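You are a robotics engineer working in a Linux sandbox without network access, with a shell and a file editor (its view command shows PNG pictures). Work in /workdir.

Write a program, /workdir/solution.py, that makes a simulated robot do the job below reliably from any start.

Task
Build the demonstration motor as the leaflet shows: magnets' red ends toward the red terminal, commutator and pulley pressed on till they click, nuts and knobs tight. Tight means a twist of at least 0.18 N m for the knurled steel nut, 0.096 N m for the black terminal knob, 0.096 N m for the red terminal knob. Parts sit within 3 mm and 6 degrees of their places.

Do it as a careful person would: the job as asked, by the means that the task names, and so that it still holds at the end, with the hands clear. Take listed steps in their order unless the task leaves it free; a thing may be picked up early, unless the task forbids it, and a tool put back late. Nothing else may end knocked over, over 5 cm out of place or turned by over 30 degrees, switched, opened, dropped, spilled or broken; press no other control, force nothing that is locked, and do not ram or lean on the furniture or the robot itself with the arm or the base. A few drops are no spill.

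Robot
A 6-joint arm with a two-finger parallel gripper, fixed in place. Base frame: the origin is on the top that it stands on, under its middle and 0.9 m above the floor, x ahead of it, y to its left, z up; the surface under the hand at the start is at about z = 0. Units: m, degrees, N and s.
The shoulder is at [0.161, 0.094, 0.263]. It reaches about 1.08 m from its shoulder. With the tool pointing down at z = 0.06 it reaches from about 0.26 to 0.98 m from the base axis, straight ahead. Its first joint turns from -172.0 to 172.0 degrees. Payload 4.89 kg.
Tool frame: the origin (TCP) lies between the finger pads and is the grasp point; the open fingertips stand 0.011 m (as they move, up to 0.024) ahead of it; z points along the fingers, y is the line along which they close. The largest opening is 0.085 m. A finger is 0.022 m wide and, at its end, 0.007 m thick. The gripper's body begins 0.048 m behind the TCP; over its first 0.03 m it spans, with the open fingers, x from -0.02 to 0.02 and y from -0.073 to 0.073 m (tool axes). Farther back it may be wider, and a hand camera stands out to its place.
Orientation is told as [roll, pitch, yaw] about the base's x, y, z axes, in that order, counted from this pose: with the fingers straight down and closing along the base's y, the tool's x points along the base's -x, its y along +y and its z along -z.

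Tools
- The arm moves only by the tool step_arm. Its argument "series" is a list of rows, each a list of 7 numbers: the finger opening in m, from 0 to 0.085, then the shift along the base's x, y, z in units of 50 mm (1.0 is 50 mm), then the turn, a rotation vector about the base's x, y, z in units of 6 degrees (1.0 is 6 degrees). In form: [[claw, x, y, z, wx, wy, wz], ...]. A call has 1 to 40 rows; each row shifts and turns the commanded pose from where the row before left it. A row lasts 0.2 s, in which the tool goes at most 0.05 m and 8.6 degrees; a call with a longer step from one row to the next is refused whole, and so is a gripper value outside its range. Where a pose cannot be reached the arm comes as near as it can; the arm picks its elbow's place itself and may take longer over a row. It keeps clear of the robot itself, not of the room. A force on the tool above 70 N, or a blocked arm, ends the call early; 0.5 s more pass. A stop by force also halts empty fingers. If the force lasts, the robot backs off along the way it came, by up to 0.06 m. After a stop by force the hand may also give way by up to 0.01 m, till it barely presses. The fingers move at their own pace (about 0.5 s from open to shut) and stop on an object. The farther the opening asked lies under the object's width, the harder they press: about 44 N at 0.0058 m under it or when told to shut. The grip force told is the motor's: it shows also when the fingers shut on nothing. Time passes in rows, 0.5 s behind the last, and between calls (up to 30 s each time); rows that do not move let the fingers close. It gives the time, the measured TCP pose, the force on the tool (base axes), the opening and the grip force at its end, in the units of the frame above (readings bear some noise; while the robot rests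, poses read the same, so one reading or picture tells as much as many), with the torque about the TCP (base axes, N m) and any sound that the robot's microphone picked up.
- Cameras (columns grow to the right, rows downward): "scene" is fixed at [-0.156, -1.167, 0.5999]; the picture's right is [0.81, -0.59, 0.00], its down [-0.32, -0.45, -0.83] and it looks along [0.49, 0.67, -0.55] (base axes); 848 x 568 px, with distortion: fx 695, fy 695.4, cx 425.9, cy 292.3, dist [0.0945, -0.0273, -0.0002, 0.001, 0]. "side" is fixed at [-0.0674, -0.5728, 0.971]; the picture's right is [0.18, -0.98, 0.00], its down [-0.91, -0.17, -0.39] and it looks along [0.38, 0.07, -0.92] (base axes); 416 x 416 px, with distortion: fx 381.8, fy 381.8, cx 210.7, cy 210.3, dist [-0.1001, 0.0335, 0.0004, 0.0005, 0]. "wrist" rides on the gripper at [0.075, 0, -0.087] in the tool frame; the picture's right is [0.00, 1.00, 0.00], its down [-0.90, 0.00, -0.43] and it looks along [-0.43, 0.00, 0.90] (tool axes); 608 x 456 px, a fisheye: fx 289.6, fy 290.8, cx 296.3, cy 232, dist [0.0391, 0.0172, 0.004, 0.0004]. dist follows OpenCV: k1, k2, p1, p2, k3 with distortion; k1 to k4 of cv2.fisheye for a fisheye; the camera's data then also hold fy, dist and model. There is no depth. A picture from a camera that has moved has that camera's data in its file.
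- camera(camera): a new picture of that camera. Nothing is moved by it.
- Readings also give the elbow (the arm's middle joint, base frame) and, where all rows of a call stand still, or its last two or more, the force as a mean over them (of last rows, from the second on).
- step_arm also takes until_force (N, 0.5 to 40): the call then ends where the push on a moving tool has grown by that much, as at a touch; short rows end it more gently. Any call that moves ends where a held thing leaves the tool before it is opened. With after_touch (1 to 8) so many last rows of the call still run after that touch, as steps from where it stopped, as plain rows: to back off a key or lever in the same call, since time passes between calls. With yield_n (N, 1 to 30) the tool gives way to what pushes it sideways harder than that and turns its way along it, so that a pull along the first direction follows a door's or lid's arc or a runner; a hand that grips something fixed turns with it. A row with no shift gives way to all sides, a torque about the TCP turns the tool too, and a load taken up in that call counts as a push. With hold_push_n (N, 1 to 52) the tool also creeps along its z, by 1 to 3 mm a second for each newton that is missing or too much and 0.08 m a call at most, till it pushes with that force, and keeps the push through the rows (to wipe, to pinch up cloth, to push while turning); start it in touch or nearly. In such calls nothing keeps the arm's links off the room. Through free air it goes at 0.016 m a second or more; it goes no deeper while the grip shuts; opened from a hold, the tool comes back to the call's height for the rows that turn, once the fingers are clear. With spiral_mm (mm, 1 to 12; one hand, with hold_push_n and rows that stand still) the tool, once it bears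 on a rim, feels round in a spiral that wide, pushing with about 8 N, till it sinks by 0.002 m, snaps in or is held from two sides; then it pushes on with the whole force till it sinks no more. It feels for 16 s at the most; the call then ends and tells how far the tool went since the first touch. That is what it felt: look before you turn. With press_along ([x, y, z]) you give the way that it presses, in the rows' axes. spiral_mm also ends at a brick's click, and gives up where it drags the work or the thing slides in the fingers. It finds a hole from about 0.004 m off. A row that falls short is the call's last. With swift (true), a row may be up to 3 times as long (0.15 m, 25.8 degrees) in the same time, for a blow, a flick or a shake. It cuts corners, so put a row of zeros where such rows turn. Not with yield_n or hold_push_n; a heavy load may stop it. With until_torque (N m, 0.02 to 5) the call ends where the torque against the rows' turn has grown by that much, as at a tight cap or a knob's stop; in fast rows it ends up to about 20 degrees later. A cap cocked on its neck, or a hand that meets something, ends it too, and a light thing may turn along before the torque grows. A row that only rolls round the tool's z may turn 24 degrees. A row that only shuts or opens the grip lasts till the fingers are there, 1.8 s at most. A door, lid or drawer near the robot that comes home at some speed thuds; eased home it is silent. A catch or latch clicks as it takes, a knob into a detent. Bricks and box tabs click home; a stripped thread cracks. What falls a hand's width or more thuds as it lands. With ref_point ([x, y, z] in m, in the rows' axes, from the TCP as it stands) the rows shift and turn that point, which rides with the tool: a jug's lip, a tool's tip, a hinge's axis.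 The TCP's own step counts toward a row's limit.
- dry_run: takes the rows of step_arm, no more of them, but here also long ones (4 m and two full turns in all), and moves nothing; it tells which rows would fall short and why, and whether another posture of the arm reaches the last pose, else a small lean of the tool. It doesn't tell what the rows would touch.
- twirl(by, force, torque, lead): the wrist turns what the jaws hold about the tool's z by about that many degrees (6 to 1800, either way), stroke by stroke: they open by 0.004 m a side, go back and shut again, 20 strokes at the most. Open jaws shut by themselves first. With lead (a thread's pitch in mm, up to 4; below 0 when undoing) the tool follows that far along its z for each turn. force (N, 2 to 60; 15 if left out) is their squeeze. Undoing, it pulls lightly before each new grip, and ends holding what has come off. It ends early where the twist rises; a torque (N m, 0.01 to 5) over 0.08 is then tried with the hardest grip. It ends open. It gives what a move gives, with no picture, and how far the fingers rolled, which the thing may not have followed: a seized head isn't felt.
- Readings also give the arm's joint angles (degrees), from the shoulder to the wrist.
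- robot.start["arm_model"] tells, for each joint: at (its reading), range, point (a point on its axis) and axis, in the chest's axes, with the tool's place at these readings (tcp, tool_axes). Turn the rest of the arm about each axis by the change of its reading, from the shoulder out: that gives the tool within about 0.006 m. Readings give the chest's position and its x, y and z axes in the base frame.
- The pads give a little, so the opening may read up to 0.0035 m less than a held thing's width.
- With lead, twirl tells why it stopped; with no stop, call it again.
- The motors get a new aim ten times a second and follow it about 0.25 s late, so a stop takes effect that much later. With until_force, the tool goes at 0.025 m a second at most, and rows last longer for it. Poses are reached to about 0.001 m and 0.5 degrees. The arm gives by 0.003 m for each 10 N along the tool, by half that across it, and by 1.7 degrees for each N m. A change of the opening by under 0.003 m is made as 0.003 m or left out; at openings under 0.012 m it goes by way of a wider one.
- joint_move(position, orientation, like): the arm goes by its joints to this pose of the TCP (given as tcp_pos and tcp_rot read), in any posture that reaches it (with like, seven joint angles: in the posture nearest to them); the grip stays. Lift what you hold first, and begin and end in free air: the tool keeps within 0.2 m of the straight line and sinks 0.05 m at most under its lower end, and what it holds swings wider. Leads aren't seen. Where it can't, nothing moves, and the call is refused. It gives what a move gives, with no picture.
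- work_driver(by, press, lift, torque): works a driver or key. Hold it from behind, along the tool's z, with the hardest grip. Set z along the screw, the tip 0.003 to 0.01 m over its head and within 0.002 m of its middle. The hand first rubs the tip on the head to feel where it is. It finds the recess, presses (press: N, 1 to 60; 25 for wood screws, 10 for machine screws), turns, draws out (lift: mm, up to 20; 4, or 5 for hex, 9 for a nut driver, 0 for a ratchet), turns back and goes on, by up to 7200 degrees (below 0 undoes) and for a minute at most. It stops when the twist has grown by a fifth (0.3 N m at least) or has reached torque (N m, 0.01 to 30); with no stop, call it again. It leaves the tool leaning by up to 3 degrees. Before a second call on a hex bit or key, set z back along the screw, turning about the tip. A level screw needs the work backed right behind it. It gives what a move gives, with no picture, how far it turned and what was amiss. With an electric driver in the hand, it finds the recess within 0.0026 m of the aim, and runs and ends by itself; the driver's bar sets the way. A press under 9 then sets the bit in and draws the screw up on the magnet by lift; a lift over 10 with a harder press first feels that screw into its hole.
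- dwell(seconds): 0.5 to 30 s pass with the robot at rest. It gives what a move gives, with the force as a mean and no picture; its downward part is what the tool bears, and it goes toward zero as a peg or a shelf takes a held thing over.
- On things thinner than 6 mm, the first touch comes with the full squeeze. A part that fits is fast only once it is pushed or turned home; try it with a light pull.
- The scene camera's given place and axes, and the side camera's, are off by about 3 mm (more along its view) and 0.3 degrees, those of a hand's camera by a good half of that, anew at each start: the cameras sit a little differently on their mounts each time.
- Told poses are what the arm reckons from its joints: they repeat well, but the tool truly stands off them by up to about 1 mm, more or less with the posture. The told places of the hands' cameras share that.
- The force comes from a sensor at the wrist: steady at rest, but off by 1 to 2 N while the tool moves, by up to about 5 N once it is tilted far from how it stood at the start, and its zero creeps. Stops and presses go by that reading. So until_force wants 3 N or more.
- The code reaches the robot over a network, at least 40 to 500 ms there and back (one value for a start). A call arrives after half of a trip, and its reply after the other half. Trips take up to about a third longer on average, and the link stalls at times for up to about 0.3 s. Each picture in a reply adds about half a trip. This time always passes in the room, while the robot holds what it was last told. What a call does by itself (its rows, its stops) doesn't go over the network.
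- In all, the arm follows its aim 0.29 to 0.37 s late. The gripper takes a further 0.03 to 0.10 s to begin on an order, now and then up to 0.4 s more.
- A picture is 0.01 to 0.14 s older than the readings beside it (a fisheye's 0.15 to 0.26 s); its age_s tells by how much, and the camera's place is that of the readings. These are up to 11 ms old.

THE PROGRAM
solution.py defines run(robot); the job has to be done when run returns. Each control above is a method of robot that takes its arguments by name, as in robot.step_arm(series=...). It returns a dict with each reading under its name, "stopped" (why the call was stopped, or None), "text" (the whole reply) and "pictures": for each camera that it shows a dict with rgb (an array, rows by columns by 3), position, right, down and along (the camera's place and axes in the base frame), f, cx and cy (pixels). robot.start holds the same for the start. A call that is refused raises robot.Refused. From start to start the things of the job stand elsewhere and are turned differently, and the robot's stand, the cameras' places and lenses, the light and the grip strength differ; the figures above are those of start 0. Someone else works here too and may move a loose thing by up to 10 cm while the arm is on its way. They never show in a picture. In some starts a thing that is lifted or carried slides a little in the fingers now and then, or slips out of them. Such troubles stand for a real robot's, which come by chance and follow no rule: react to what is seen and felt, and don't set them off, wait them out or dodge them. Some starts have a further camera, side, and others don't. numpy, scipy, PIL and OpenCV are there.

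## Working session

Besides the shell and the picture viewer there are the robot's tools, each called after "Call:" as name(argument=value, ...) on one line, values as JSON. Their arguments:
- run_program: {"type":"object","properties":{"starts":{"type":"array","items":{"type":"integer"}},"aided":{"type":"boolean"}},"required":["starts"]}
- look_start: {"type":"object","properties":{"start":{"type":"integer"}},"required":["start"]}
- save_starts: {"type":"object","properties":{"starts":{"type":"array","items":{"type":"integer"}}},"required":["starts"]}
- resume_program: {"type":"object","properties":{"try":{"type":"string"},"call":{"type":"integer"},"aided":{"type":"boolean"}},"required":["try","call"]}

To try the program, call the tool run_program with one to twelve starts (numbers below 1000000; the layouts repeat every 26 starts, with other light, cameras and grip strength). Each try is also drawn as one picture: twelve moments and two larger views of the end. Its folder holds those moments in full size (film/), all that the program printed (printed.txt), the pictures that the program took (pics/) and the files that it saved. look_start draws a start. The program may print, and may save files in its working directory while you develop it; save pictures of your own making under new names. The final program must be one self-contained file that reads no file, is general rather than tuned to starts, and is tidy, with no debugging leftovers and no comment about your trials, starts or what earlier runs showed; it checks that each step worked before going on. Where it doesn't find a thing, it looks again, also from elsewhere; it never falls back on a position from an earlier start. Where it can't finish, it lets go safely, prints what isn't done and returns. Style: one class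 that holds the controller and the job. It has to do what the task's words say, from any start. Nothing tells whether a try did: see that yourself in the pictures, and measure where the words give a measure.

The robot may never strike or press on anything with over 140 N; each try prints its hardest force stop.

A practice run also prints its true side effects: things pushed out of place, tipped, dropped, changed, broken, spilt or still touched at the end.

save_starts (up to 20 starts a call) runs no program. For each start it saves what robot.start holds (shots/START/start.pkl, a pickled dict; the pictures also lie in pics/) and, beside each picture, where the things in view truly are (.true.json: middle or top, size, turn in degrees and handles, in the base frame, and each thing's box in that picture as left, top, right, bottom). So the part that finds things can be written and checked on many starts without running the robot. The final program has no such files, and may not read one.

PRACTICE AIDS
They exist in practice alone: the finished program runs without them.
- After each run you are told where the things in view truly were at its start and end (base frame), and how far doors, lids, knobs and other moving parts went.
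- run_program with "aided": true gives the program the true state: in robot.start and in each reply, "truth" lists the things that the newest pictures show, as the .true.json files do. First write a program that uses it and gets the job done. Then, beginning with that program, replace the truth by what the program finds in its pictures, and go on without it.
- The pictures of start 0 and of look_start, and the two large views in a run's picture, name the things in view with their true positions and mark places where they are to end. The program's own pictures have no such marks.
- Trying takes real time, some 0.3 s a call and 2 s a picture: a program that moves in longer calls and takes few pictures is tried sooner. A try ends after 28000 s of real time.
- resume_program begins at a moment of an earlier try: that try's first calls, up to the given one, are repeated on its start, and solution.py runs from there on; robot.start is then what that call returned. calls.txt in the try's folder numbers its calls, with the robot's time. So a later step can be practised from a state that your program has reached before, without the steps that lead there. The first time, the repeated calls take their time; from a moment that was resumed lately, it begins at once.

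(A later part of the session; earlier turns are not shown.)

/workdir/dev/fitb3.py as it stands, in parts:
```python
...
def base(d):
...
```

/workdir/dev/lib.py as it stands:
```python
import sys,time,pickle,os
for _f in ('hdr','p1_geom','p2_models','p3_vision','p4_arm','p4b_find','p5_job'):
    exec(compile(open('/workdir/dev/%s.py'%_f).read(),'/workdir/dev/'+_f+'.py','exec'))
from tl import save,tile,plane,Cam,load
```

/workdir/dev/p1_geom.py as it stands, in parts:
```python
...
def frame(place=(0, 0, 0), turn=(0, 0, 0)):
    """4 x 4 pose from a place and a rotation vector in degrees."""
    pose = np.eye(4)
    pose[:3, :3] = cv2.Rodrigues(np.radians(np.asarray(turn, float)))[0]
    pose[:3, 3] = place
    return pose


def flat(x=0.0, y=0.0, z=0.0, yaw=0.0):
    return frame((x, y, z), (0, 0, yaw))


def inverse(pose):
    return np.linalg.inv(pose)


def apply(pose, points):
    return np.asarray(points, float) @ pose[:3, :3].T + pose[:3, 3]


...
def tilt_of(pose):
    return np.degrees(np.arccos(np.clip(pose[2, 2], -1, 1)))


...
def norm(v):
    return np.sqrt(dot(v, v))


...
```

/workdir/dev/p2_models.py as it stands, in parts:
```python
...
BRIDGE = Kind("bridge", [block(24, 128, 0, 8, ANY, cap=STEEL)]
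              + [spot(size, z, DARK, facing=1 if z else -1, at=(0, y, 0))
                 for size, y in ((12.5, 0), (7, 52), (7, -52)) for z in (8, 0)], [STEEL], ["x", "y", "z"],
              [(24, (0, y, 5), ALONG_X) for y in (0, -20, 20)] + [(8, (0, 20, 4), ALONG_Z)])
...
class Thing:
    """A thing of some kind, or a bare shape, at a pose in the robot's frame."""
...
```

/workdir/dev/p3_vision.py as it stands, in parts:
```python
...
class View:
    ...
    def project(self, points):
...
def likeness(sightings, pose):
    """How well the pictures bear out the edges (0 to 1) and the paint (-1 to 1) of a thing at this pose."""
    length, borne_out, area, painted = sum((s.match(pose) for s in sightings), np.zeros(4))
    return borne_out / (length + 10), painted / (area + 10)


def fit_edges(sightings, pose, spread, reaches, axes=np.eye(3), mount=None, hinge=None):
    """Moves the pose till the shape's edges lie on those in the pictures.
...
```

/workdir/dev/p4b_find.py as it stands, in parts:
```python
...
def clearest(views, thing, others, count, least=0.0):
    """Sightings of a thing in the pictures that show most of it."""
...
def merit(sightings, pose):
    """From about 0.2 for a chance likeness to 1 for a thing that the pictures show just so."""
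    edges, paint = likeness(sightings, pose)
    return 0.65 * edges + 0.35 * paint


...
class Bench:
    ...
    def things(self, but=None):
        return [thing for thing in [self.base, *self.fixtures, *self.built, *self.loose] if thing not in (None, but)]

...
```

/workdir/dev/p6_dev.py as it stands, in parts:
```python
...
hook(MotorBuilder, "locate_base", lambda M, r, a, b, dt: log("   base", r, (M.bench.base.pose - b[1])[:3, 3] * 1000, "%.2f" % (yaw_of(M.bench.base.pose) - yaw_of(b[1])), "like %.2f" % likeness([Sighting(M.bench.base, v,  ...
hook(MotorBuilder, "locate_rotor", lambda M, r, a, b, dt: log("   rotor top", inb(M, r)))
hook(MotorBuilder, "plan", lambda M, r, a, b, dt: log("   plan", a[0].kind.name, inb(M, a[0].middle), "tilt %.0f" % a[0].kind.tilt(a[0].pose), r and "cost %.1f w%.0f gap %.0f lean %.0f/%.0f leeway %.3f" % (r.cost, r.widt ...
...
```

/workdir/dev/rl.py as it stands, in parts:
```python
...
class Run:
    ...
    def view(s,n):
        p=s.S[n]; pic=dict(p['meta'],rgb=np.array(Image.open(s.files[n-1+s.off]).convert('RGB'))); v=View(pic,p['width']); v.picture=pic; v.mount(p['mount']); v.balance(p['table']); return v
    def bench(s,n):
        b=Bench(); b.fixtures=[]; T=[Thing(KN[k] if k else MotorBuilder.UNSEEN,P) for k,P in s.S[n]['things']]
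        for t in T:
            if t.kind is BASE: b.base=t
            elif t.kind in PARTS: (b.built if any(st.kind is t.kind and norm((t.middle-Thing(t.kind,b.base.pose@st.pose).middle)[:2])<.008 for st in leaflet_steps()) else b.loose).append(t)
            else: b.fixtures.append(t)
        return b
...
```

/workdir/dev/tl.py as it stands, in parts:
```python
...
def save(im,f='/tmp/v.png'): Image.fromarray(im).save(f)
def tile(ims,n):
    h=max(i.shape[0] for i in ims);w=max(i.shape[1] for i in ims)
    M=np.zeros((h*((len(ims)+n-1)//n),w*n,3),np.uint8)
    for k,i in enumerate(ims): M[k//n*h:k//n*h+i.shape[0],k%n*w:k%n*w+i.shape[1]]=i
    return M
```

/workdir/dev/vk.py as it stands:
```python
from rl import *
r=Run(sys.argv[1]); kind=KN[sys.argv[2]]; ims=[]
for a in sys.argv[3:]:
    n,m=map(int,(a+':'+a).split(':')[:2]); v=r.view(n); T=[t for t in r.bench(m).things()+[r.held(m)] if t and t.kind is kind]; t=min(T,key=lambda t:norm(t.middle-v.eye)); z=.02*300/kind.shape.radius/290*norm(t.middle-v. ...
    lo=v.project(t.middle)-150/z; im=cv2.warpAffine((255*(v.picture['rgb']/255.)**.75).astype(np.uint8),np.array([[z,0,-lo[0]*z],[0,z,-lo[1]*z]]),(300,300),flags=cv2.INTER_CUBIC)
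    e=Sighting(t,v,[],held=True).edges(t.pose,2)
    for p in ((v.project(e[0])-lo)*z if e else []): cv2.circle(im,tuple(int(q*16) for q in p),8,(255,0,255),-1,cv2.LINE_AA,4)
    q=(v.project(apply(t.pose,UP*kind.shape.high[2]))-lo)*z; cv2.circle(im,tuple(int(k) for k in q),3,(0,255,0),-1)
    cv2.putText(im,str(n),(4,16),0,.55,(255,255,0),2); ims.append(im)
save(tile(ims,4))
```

View /workdir/runs/033_start23/film.png

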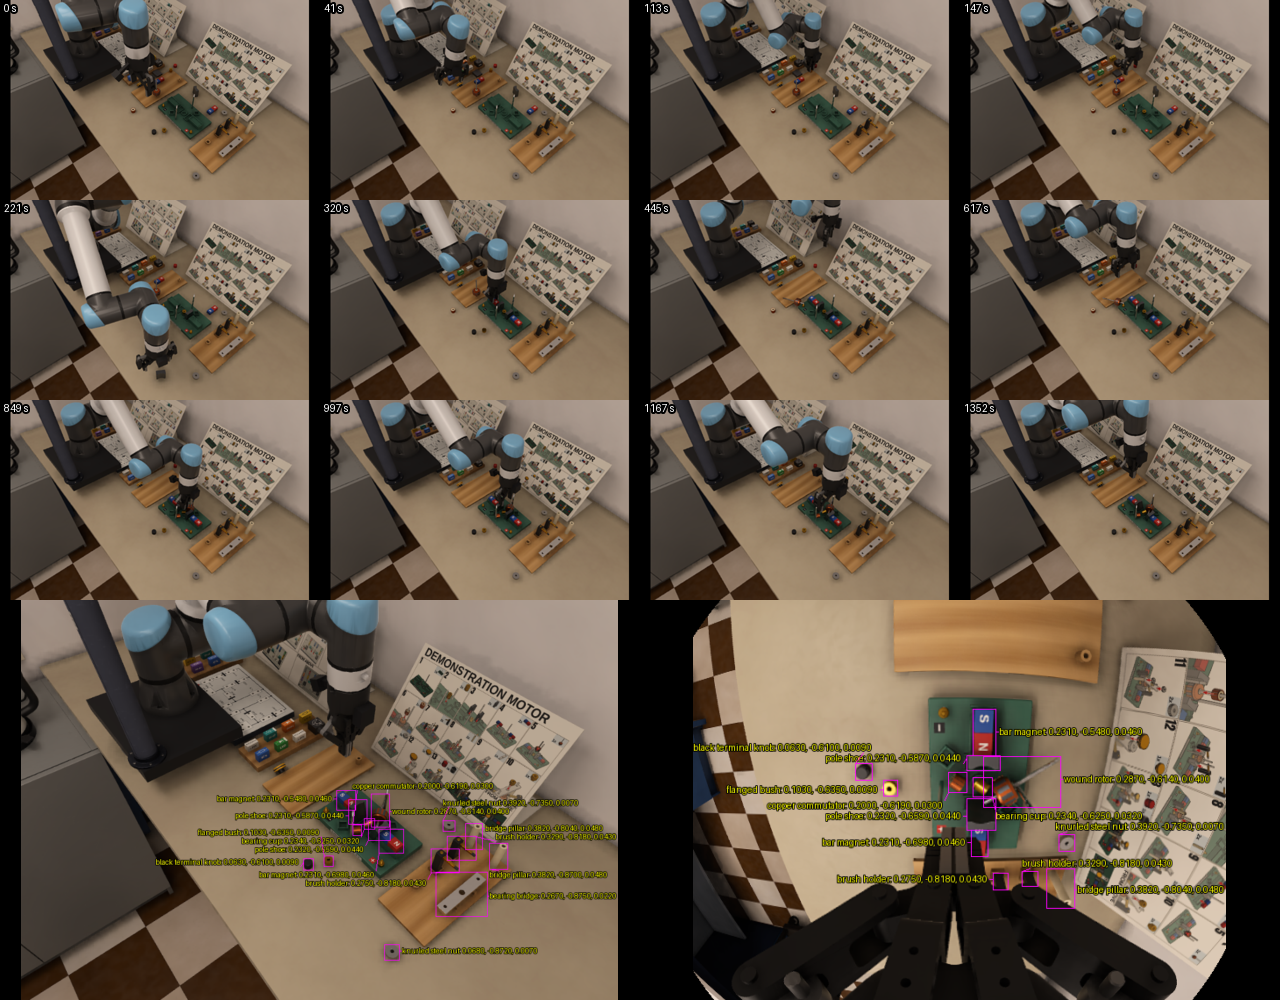

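```bash
cd /workdir/runs; awk '/#337 t832/{f=1} f' 033_start23/log.txt | grep -v "look_at/travel\|look_at/look\|dry None" | cut -c1-260 | head -70; cd ../dev; python3 vk.py 033_start23 rotor 61:67 63:67 65:67 67 108 109 118 119 120 121 122 123 124 128 129 134
```

```text
  #337 t832 release/set_fingers  n2 tcp [ -0.9   0.2 101.9] F[ 0.5 -0.5  0.3] Tz0.01 w29.9 j7 -38
  #338 t833 release/move  n3 tcp [ -4.8  -2.5 136.5] F[ 0.6 -0.6 -0.6] Tz-0.01 w29.9 j7 -38
  #339 t837 press_home/travel  n14 tcp [  0.7   0.2 132.9] F[ 0.  -0.6 -0.2] Tz0.00 w50.0 j7 -2
  #340 t839 press_home/set_fingers  n2 tcp [  0.7   0.2 133. ] F[ 0.2 -0.7  0.1] Tz0.00 w11.9 j7 -2
  #341 t841 press_home/feel {'until_force': 5} n6 tcp [  0.3   0.7 109.3] F[ 0.2 -0.7  0.2] Tz0.01 w11.9 j7 -2
  #342 t844 press_home {'hold_push_n': 28} n8 tcp [ 1.3  0.8 79.2] F[ 0.6  1.9 10.2] Tz-0.03 w11.6 j7 -1
  #343 t846 press_home {'hold_push_n': 38} n8 tcp [ 1.6  0.8 79.2] F[-0.7  8.9 36.6] Tz-0.04 w11.6 j7 -1
  #344 t848 press_home/ease_off/move  n2 tcp [ 1.1  0.8 79.2] F[ 0.5  1.2 12.1] Tz0.01 w11.6 j7 -1
  #345 t849 press_home/move  n3 tcp [-0.3  0.6 93.2] F[ 0.3 -0.8 -0.9] Tz-0.01 w11.9 j7 -2
  #346 t856 press_home/set_fingers  n2 tcp [-0.3  1.  93.3] F[ 2.1 -0.7 -0.5] Tz-0.05 w35.4 j7 -1
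  #347 t860 press_home/travel  n19 tcp [  1.    0.9 133.4] F[ 0.  -1.   0.2] Tz0.01 w50.0 j7 58
  #348 t862 press_home/set_fingers  n2 tcp [  1.    0.9 133.4] F[ 0.  -0.8  0.1] Tz0.02 w11.9 j7 58
  #349 t864 press_home/feel {'until_force': 5} n6 tcp [  0.2   0.1 109.3] F[ 0.3 -0.5  0. ] Tz0.01 w11.9 j7 59
  #350 t867 press_home {'hold_push_n': 28} n8 tcp [ 2.   1.2 66.4] F[ 0.5 -0.9  2.9] Tz0.03 w12.2 j7 59
  #351 t870 press_home {'hold_push_n': 38} n8 tcp [ 6.2  3.4 64.6] F[ 8.7 -3.6 34.9] Tz0.03 w12.2 j7 58
  #352 t872 press_home/ease_off/move  n2 tcp [ 3.8  1.5 67.1] F[-0.6 -1.1  4.1] Tz-0.02 w13.3 j7 58 stopped in row 2: the held thing left the tool; the commanded pose is now the measured one
== t872 [1569 s real, cpu 205] the hand was stopped on its way
  #353 t877 press_home/travel  n21 tcp [  0.9   1.2 131.4] F[ 0.  -0.9 -0.3] Tz0.01 w50.3 j7 -2
  #354 t879 press_home/set_fingers  n2 tcp [  0.8   1.2 131.5] F[-0.1 -0.8 -0.1] Tz0.01 w12.2 j7 -2
  #355 t881 press_home/feel {'until_force': 5} n6 tcp [  0.    0.2 109.8] F[ 0.1 -1.1  0.1] Tz0.01 w12.2 j7 -1
  #356 t884 press_home {'hold_push_n': 28} n8 tcp [ 0.6  0.5 79. ] F[0.4 1.5 9.8] Tz-0.07 w11.9 j7 -1
  #357 t886 press_home {'hold_push_n': 38} n8 tcp [ 1.1  0.6 78.9] F[-0.7  9.4 36.9] Tz-0.07 w11.6 j7 -1
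  #358 t888 press_home/ease_off/move  n2 tcp [ 0.5  0.5 78.9] F[ 0.5  1.  14.6] Tz-0.23 w11.6 j7 -1
  #359 t890 press_home/move  n3 tcp [-0.1  0.5 92.6] F[ 0.  -0.9 -0.3] Tz-0.02 w12.2 j7 -2
  #360 t896 press_home/set_fingers  n2 tcp [-0.1  1.1 93. ] F[ 2.5 -1.1 -0.3] Tz-0.09 w35.4 j7 -2
  #361 t901 press_home/travel  n19 tcp [  0.7  -0.7 133.6] F[-0.2 -0.8  0. ] Tz0.02 w50.3 j7 58
  #362 t902 press_home/set_fingers  n2 tcp [  0.7  -0.7 133.4] F[-0.2 -0.7  0.2] Tz0.02 w12.2 j7 58
  #363 t904 press_home/feel {'until_force': 5} n6 tcp [  0.4   0.9 109.2] F[-0.3 -1.   1. ] Tz0.02 w12.2 j7 58
  #364 t907 press_home {'hold_push_n': 28} n8 tcp [ 2.   1.3 64. ] F[ 0.4 -1.6  1.9] Tz-0.01 w12.9 j7 58
  #365 t910 press_home {'hold_push_n': 38} n8 tcp [ 2.9  1.8 61.8] F[ 0.9  3.3 32. ] Tz-0.04 w13.6 j7 59
  #366 t912 press_home/ease_off/move  n2 tcp [ 2.   0.9 60.7] F[-0.2 -0.7 14.5] Tz0.00 w15.3 j7 58
  #367 t913 press_home/move  n2 tcp [ 0.3  1.  74.4] F[-0.2 -1.  -0.6] Tz-0.01 w12.2 j7 58 stopped in row 2: the held thing left the tool; the commanded pose is now the measured one
== t913 [1631 s real, cpu 205] the hand was stopped on its way
  #368 t918 press_home/travel  n20 tcp [ -0.1   0.9 132.5] F[-0.4 -1.   0.1] Tz0.01 w50.0 j7 -2
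  #369 t920 press_home/set_fingers  n2 tcp [ -0.1   0.9 132.6] F[-0.2 -1.   0. ] Tz0.02 w11.9 j7 -2
  #370 t922 press_home/feel {'until_force': 5} n6 tcp [  0.4   0.4 109.8] F[-0.3 -0.6  0.6] Tz0.02 w11.9 j7 -2
  #371 t925 press_home {'hold_push_n': 28} n8 tcp [ 1.3  0.6 78.9] F[-0.1  1.3  9.9] Tz0.03 w11.6 j7 -2
  #372 t927 press_home {'hold_push_n': 38} n8 tcp [ 1.6  0.6 78.8] F[-0.7  8.2 36.7] Tz0.00 w11.2 j7 -2
  #373 t929 press_home/ease_off/move  n2 tcp [ 1.1  0.6 78.8] F[-0.2 -0.3 11.9] Tz0.01 w11.2 j7 -2
  #374 t930 press_home/move  n3 tcp [ 0.4 -0.1 93.6] F[ 0.3 -0.9 -0.7] Tz-0.01 w11.9 j7 -2
  #375 t937 press_home/set_fingers  n2 tcp [ 0.4  0.3 93.6] F[ 0.8 -1.  -0.8] Tz-0.02 w35.4 j7 -2
  #376 t942 press_home/travel  n19 tcp [  0.4   0.4 132.8] F[-0.1 -0.8 -0.3] Tz0.01 w50.0 j7 58
  #377 t943 press_home/set_fingers  n2 tcp [  0.4   0.4 132.9] F[ 0.1 -0.8 -0.1] Tz0.02 w11.9 j7 58
  #378 t945 press_home/feel {'until_force': 5} n6 tcp [  0.6   0.6 108.9] F[-0.2 -0.5  0.4] Tz0.02 w11.9 j7 58
  #379 t948 press_home {'hold_push_n': 28} n8 tcp [ 1.8  1.6 63.1] F[ 0.6 -1.5  0.8] Tz0.02 w12.2 j7 58
  #380 t951 press_home {'hold_push_n': 38} n8 tcp [ 2.6  1.7 61.2] F[ 2.   3.5 31.4] Tz0.01 w12.9 j7 58
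  #381 t952 press_home/ease_off/move  n2 tcp [ 2.3  0.9 59.8] F[0.  1.2 8.2] Tz-0.01 w17.7 j7 58 stops so far: 1, the hardest at 70 N stopped in row 1: the force on the tool passed its limit at 70 N (the readings are from after the stop); the c
== t952 [1685 s real, cpu 205] the hand was stopped on its way
  #382 t953 press_home/travel  n21 tcp [ 2.4  1.  92. ] F[ 0.3 -0.8 -0.8] Tz0.00 w11.6 j7 58 stops so far: 1, the hardest at 70 N stopped in row 3: the held thing left the tool; the commanded pose is now the measured one
== t953 [1688 s real, cpu 205] the hand was stopped on its way
  #383 t958 press_home/travel  n19 tcp [  0.1   1.2 132.4] F[ 0.2 -1.   0. ] Tz0.02 w49.6 j7 -2 stops so far: 1, the hardest at 70 N
  #384 t960 press_home/set_fingers  n2 tcp [  0.2   1.1 133.4] F[ 0.3 -0.7 -0.4] Tz0.01 w11.6 j7 -2 stops so far: 1, the hardest at 70 N
  #385 t962 press_home/feel {'until_force': 5} n6 tcp [ -0.1   0.6 108.5] F[ 0.5 -0.4  0. ] Tz0.03 w11.6 j7 -2 stops so far: 1, the hardest at 70 N
  #386 t964 press_home {'hold_push_n': 28} n8 tcp [ 1.1  0.5 79. ] F[ 0.4  1.3 10. ] Tz0.00 w11.2 j7 -2 stops so far: 1, the hardest at 70 N
  #387 t967 press_home {'hold_push_n': 38} n8 tcp [ 1.4  0.5 78.9] F[-0.5  8.1 36.7] Tz-0.01 w11.2 j7 -2 stops so far: 1, the hardest at 70 N
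  #388 t968 press_home/ease_off/move  n2 tcp [ 1.1  0.5 78.9] F[ 0.2  0.6 14.5] Tz0.02 w11.2 j7 -2 stops so far: 1, the hardest at 70 N
  #389 t970 press_home/move  n3 tcp [-0.3  0.2 92.8] F[ 0.  -0.9 -0.8] Tz-0.01 w11.6 j7 -2 stops so far: 1, the hardest at 70 N
  #390 t976 press_home/set_fingers  n2 tcp [-0.4  0.7 92.8] F[ 2.2 -0.7 -1. ] Tz0.01 w35.4 j7 -2 stops so far: 1, the hardest at 70 N
  #391 t981 press_home/travel  n19 tcp [  1.    0.5 133.2] F[ 0.2 -0.8 -0.2] Tz0.00 w49.6 j7 58 stops so far: 1, the hardest at 70 N
  #392 t983 press_home/set_fingers  n2 tcp [  1.    0.5 133.2] F[-0.1 -0.8 -0.1] Tz0.00 w11.6 j7 58 stops so far: 1, the hardest at 70 N
  #393 t985 press_home/feel {'until_force': 5} n6 tcp [  0.4  -0.1 109.4] F[ 0.  -0.8  0.1] Tz0.02 w11.6 j7 58 stops so far: 1, the hardest at 70 N
  #394 t988 press_home {'hold_push_n': 28} n8 tcp [ 1.4  1.  63.5] F[ 0.5 -1.6  1.1] Tz0.02 w12.2 j7 58 stops so far: 1, the hardest at 70 N
  #395 t990 press_home {'hold_push_n': 38} n8 tcp [ 2.4  1.7 61.2] F[ 1.8  3.4 31.1] Tz0.00 w12.9 j7 58 stops so far: 1, the hardest at 70 N
  #396 t992 press_home/ease_off/move  n2 tcp [ 3.2  1.4 63.7] F[-0.1 -0.8  3.5] Tz0.00 w8.8 j7 58 stops so far: 1, the hardest at 70 N stopped in row 2: the held thing left the tool; the commanded pose is now the measured one
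== t992 [1742 s real, cpu 206] the hand was stopped on its way
  #397 t997 press_home/travel  n21 tcp [ -0.3   0.9 131.5] F[-0.1 -0.4 -0.3] Tz0.01 w49.6 j7 -2 stops so far: 1, the hardest at 70 N
  #398 t999 press_home/set_fingers  n2 tcp [ -0.2   0.8 131.6] F[-0.2 -0.5 -0.1] Tz0.01 w11.6 j7 -2 stops so far: 1, the hardest at 70 N
  #399 t1001 press_home/feel {'until_force': 5} n6 tcp [  0.2   0.9 109.1] F[-0.3 -0.7 -0.2] Tz0.02 w11.6 j7 -2 stops so far: 1, the hardest at 70 N
  #400 t1004 press_home {'hold_push_n': 28} n8 tcp [ 1.3  0.6 78.9] F[-0.2  1.6 10.4] Tz-0.03 w11.2 j7 -2 stops so far: 1, the hardest at 70 N
  #401 t1007 press_home {'hold_push_n': 38} n8 tcp [ 1.7  0.6 78.9] F[-0.9  9.  36.6] Tz-0.03 w11.2 j7 -2 stops so far: 1, the hardest at 70 N
```

View /tmp/v.png

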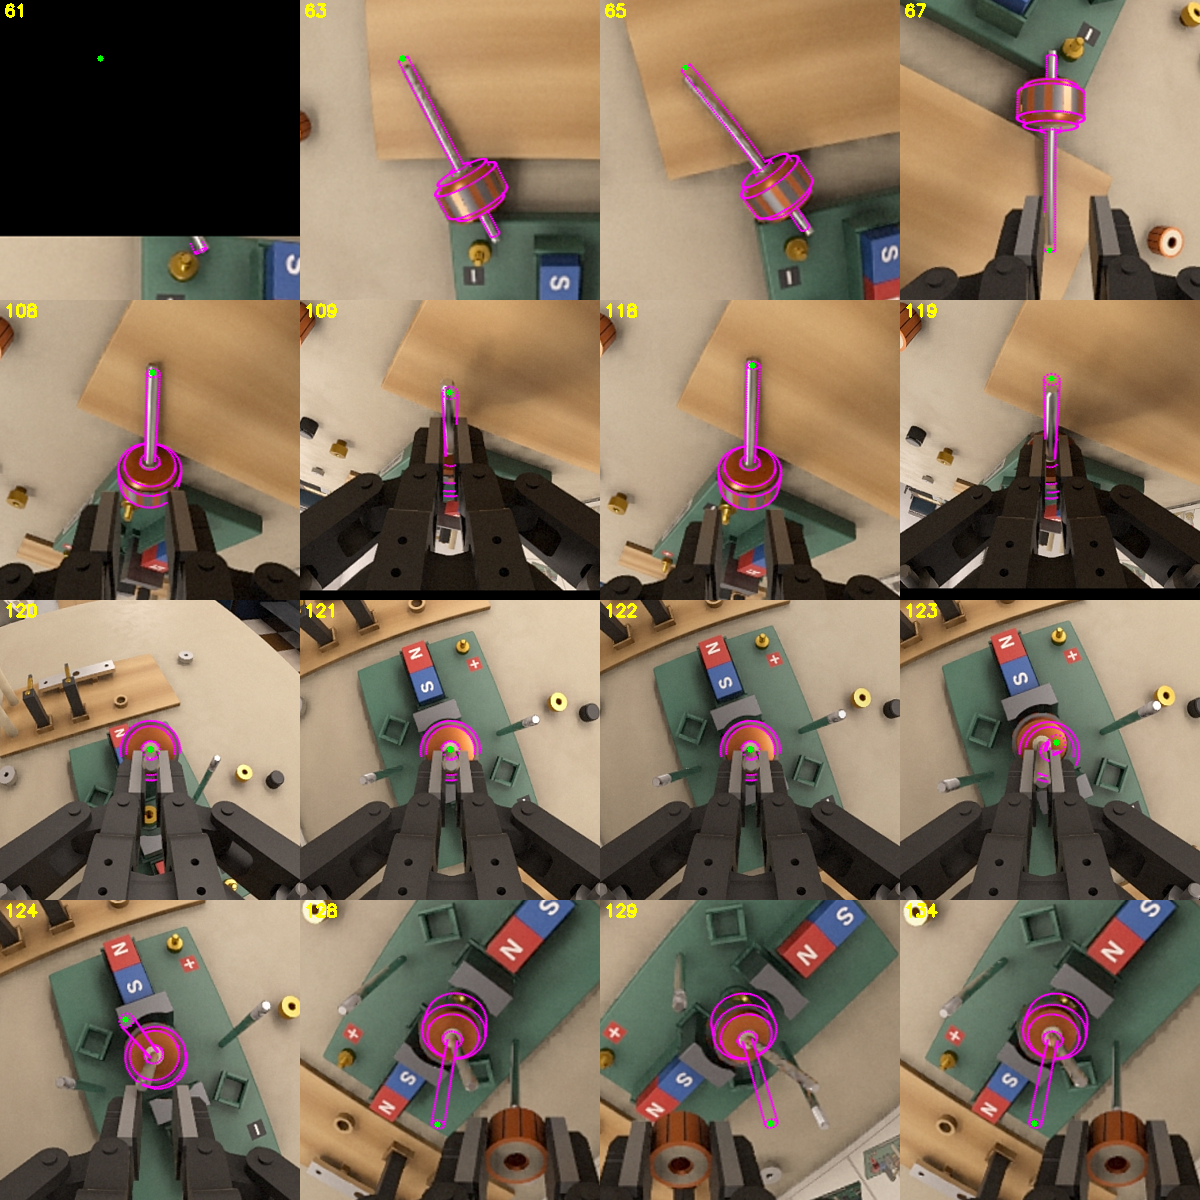

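```bash
cd /workdir/runs; grep -h "confirms commut" 033_start21/log.txt; grep -h "stands/look" -A3 0{28,30,33}*/log.txt | grep "rotor top" | awk '{print $0}' | sed 's/rotor top//' | tr '\n' ' ' | tr -s ' '; echo; grep -B1 "slipped" 0{2[0-9],3[0-3]}*/log.txt | grep -v "^--" | cut -c1-175 | sed 's/F\[.*\] Tz//' | grep -v "=="; awk '/bridge: done/{f=1} f' 033_start15/log.txt | grep -v "look_at/travel\|look_at/look\|dry None" | cut -c1-230 | head -32
```

```text
   confirms commutator True 1 0.52 [-0.2  0.2  0.9] at [-0.  -0.1 72. ]
   confirms commutator False 1 0.18 [-0.1 -0.2  0.1] at [-0.1 -0.1 72. ]
 [ -0.7 0.1 142. ] [ -0.4 -0.9 142. ] [ -1.1 0.5 142.1] [ -1.6 0.3 142. ] [ -1.2 0.1 142.1] [ -0.7 -0.5 142. ] [ -1.1 0.2 142.1] [ -1.4 0.5 142. ] [ -1.1 0.5 142.1] [ -0.7 1.4 142. ] [ -0.8 -0.6 142.1] [ -0.7 -0.8 142. ] [ -1.3 0.5 142.1] [ -1. 0.9 142. ] [ -1.3 0.3 142.1] [ -0.6 1. 142. ] [ -0.6 -0. 142.1] [ -0.6 -0.6 142.1] [ -0.2 -1.4 142. ] [ -1.4 0.6 142.1] [ -0.8 1. 142. ] [ -1.4 0.2 142.1] [ 0.9 1.1 142.1] [ 0.1 -0.4 142.1] [ 1.7 -0.3 142.1] [ -0.2 0.1 142.1] [ 2.3 0.3 142.1] [ -1.3 0.2 142.1] [ -0.7 -0.4 142.1] [ -1. 0.5 142.1] [ 0.3 -0.2 142.1] [ -1.4 0.1 142.1] [ -0.8 -0.1 142.1] [ 10.6 13.8 140.8] [ -0.5 -0.3 142.1] [ 1.6 -1. 142.1] [ -1.2 -0.5 142.1] [ -0.1 -0.8 142.1] 
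024_start4/log.txt-  #93 t206 _run_code/insert/travel  n13 tcp [-10.4 -75.4 169.4] part [-11.1 -76.6 139.4] -0.03 w0.0 j7 14 heard: thud stopped in row 8: 
026_start4/log.txt-  #60 t149 insert/travel  n23 tcp [ 71.2  57.2 120.3] part [71.6 58.  74.6] -0.01 w0.0 j7 -62 stopped in row 12: the held thing left the to
026_start6/log.txt-  #108 t245 insert/travel  n20 tcp [ -25.2 -168.3   77.7] part [ -24.2 -155.9   46.9] 0.01 w0.0 j7 86 stopped in row 5: the held thing l
028_start0/log.txt-  #190 t425 insert/travel  n17 tcp [-131.5   66.1  127.3] part [-123.6   69.9   96. ] 0.00 w0.0 j7 -6 stopped in row 10: the held thing 
028_start9/log.txt-  #159 t353 set_down/travel  n33 tcp [ -6.9  74.9 164.7] part [ -3.6  74.7 135.7] -0.06 w0.0 j7 12 stopped in row 23: the held thing left t
030_start11/log.txt-  #145 t298 insert/travel  n15 tcp [  0.5   1.8 191.9] part [  0.1  -0.  165.9] -0.04 w0.0 j7 -28 stopped in row 14: the held thing left t
030_start6/log.txt-  #60 t162 insert/travel  n18 tcp [-238.2   42.4   93.2] part [-238.9   42.6   47.1] -0.01 w16.1 j7 -26 stopped in row 6: the held thing
030_start6/log.txt-  #191 t435 insert/travel  n13 tcp [-18.8  71.2 172.3] part [-18.7  71.9 141.3] 0.00 w0.0 j7 -12 heard: thud stopped in row 8: the held 
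030_start6/log.txt-  #523 t1227 insert/travel  n15 tcp [ 94.3 -70.4  94.9] part [ 93.9 -69.3  66.8] 0.00 w0.0 j7 50 stopped in row 10: the held thing left 
033_start15/log.txt-  #60 t159 insert/travel  n20 tcp [ -44.5 -104.3  121.9] part [ -45.5 -104.    75.2] -0.02 w0.0 j7 83 stopped in row 5: the held thing 
033_start15/log.txt-  #269 t588 insert/travel  n29 tcp [178.9   3.1  98.2] part [178.5   3.1  75.7] -0.01 w0.0 j7 33 stopped in row 11: the held thing left
033_start18/log.txt-  #263 t566 insert/travel  n15 tcp [ 59.7  10.6 150.8] part [ 59.1   9.6 132.9] 0.03 w0.0 j7 -86 stopped in row 10: the held thing left th
033_start23/log.txt-  #146 t349 insert/travel  n11 tcp [-16.   -1.1 203.7] part [-17.  -2.  86.] 0.00 w0.0 j7 3 stopped in row 8: the held thing left the t
033_start23/log.txt-  #258 t612 insert/travel  n24 tcp [-187.5  -74.2   88.4] part [-105.5  -36.7   70.3] -0.04 w0.0 j7 -37 stopped in row 3: the held thing l
== t647 [1226 s real, cpu 144] bridge: done
   find_parts missing ['knurled nut', 'flanged bush'] cpu 7
     guess flanged bush [-272.  223.   30.] tilt 180 score 0.39
     guess flanged bush [272. 287.   9.] tilt 0 score 0.76
   find_parts missing ['knurled nut'] cpu 4
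   plan flanged bush [271.7 286.9   9. ] tilt 0 None cpu 0.4
   plan flanged bush [271.7 286.9   9. ] tilt 0 None cpu 0.1
   plan flanged bush [271.7 286.9   9. ] tilt 0 None cpu 0.1
   plan flanged bush [271.7 286.9   9. ] tilt 0 None cpu 0.1
== t723 [1354 s real, cpu 161] pushing the flanged bush into the open
  #334 t735 nudge/travel  n28 tcp [269.5 231.9  89.7] F[-1.9  3.8  0.2] Tz-0.53 w0.0 j7 -156
  #335 t739 nudge/feel {'until_force': 5} n15 tcp [278.9 256.1  34.6] F[-1.6  3.9  0.5] Tz-0.52 w0.0 j7 -154
  #336 t741 nudge/feel {'until_force': 5} n3 tcp [275.5 269.4  35. ] F[-1.8  3.1  0.3] Tz-0.48 w0.0 j7 -153
  #337 t743 nudge/feel {'until_force': 15} n8 tcp [265.9 245.9  59.7] F[-1.8  3.5  0. ] Tz-0.51 w0.0 j7 -155
== t743 [1375 s real, cpu 161] no way found to take the flanged bush to its place
   base False [0. 0. 0.] 0.00 like 0.00
     guess knurled nut [244. 267.  37.] tilt 78 score 0.39
     guess flanged bush [271. 294.   9.] tilt 0 score 0.46
   find_parts missing ['knurled nut'] cpu 5
   plan flanged bush [270.7 294.3   9.1] tilt 0 None cpu 0.1
   plan flanged bush [270.7 294.3   9.1] tilt 0 None cpu 0.1
   plan flanged bush [270.7 294.3   9.1] tilt 0 None cpu 0.1
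   plan flanged bush [270.7 294.3   9.1] tilt 0 None cpu 0.1
== t763 [1409 s real, cpu 168] no way found to take the flanged bush to its place
     guess flanged bush [-273.  223.   31.] tilt 90 score 0.36
     guess flanged bush [-274.  222.   31.] tilt 90 score 0.35
   find_parts missing ['knurled nut', 'flanged bush'] cpu 7
     guess flanged bush [-273.  223.   30.] tilt 180 score 0.39
     guess flanged bush [-272.  222.   31.] tilt 90 score 0.40
     guess flanged bush [-273.  223.   30.] tilt 180 score 0.39
   find_parts missing ['knurled nut', 'flanged bush'] cpu 6
   find_parts missing ['knurled nut', 'flanged bush'] cpu 6
```

```bash
cd /workdir/dev; cat > t20.py <<'EOF'
from rl import *
r=Run('033_start18'); b=r.bench(108); ims=[]
P=b.base.pose@flat(.122,.020,.012)@frame(turn=(0,0,0))@frame(turn=(0,90,0))@frame(-BRIDGE.shape.middle)
for n in range(101,109):
    v=r.view(n); t=Thing(BRIDGE,P); z=2.2*norm(t.middle-v.eye)/.18; S=400
    lo=v.project(t.middle)-S/2/z; im=cv2.warpAffine((255*(v.picture['rgb']/255.)**.75).astype(np.uint8),np.array([[z,0,-lo[0]*z],[0,z,-lo[1]*z]]),(S,S),flags=cv2.INTER_CUBIC)
    ims.append(im)
save(tile(ims,4))
V=[r.view(n) for n in range(101,109)]; b.loose=[t for t in b.loose if t.kind is not BRIDGE]
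for vs in (V[:4],V[4:]):
    t=Thing(BRIDGE,P); sg=clearest(vs,t,b.things(),4); p=fit_edges(sg,P,(3,3,3,12,12,12),(4,3,2)); print((apply(inverse(b.base.pose),apply(p,BRIDGE.shape.middle))*1000),tilt_of(p),likeness(sg,p),merit(sg,p))
EOF
python3 t20.py
```

```text
[122.9   20.1   12.91] 83.97287927999676 (np.float64(0.8865673606960665), np.float64(-0.4608921738215163)) 0.41495652361491253
[120.86  20.11  12.43] 93.73340895274912 (np.float64(0.8479870349036542), np.float64(-0.4141080165210702)) 0.4062537669050007
```

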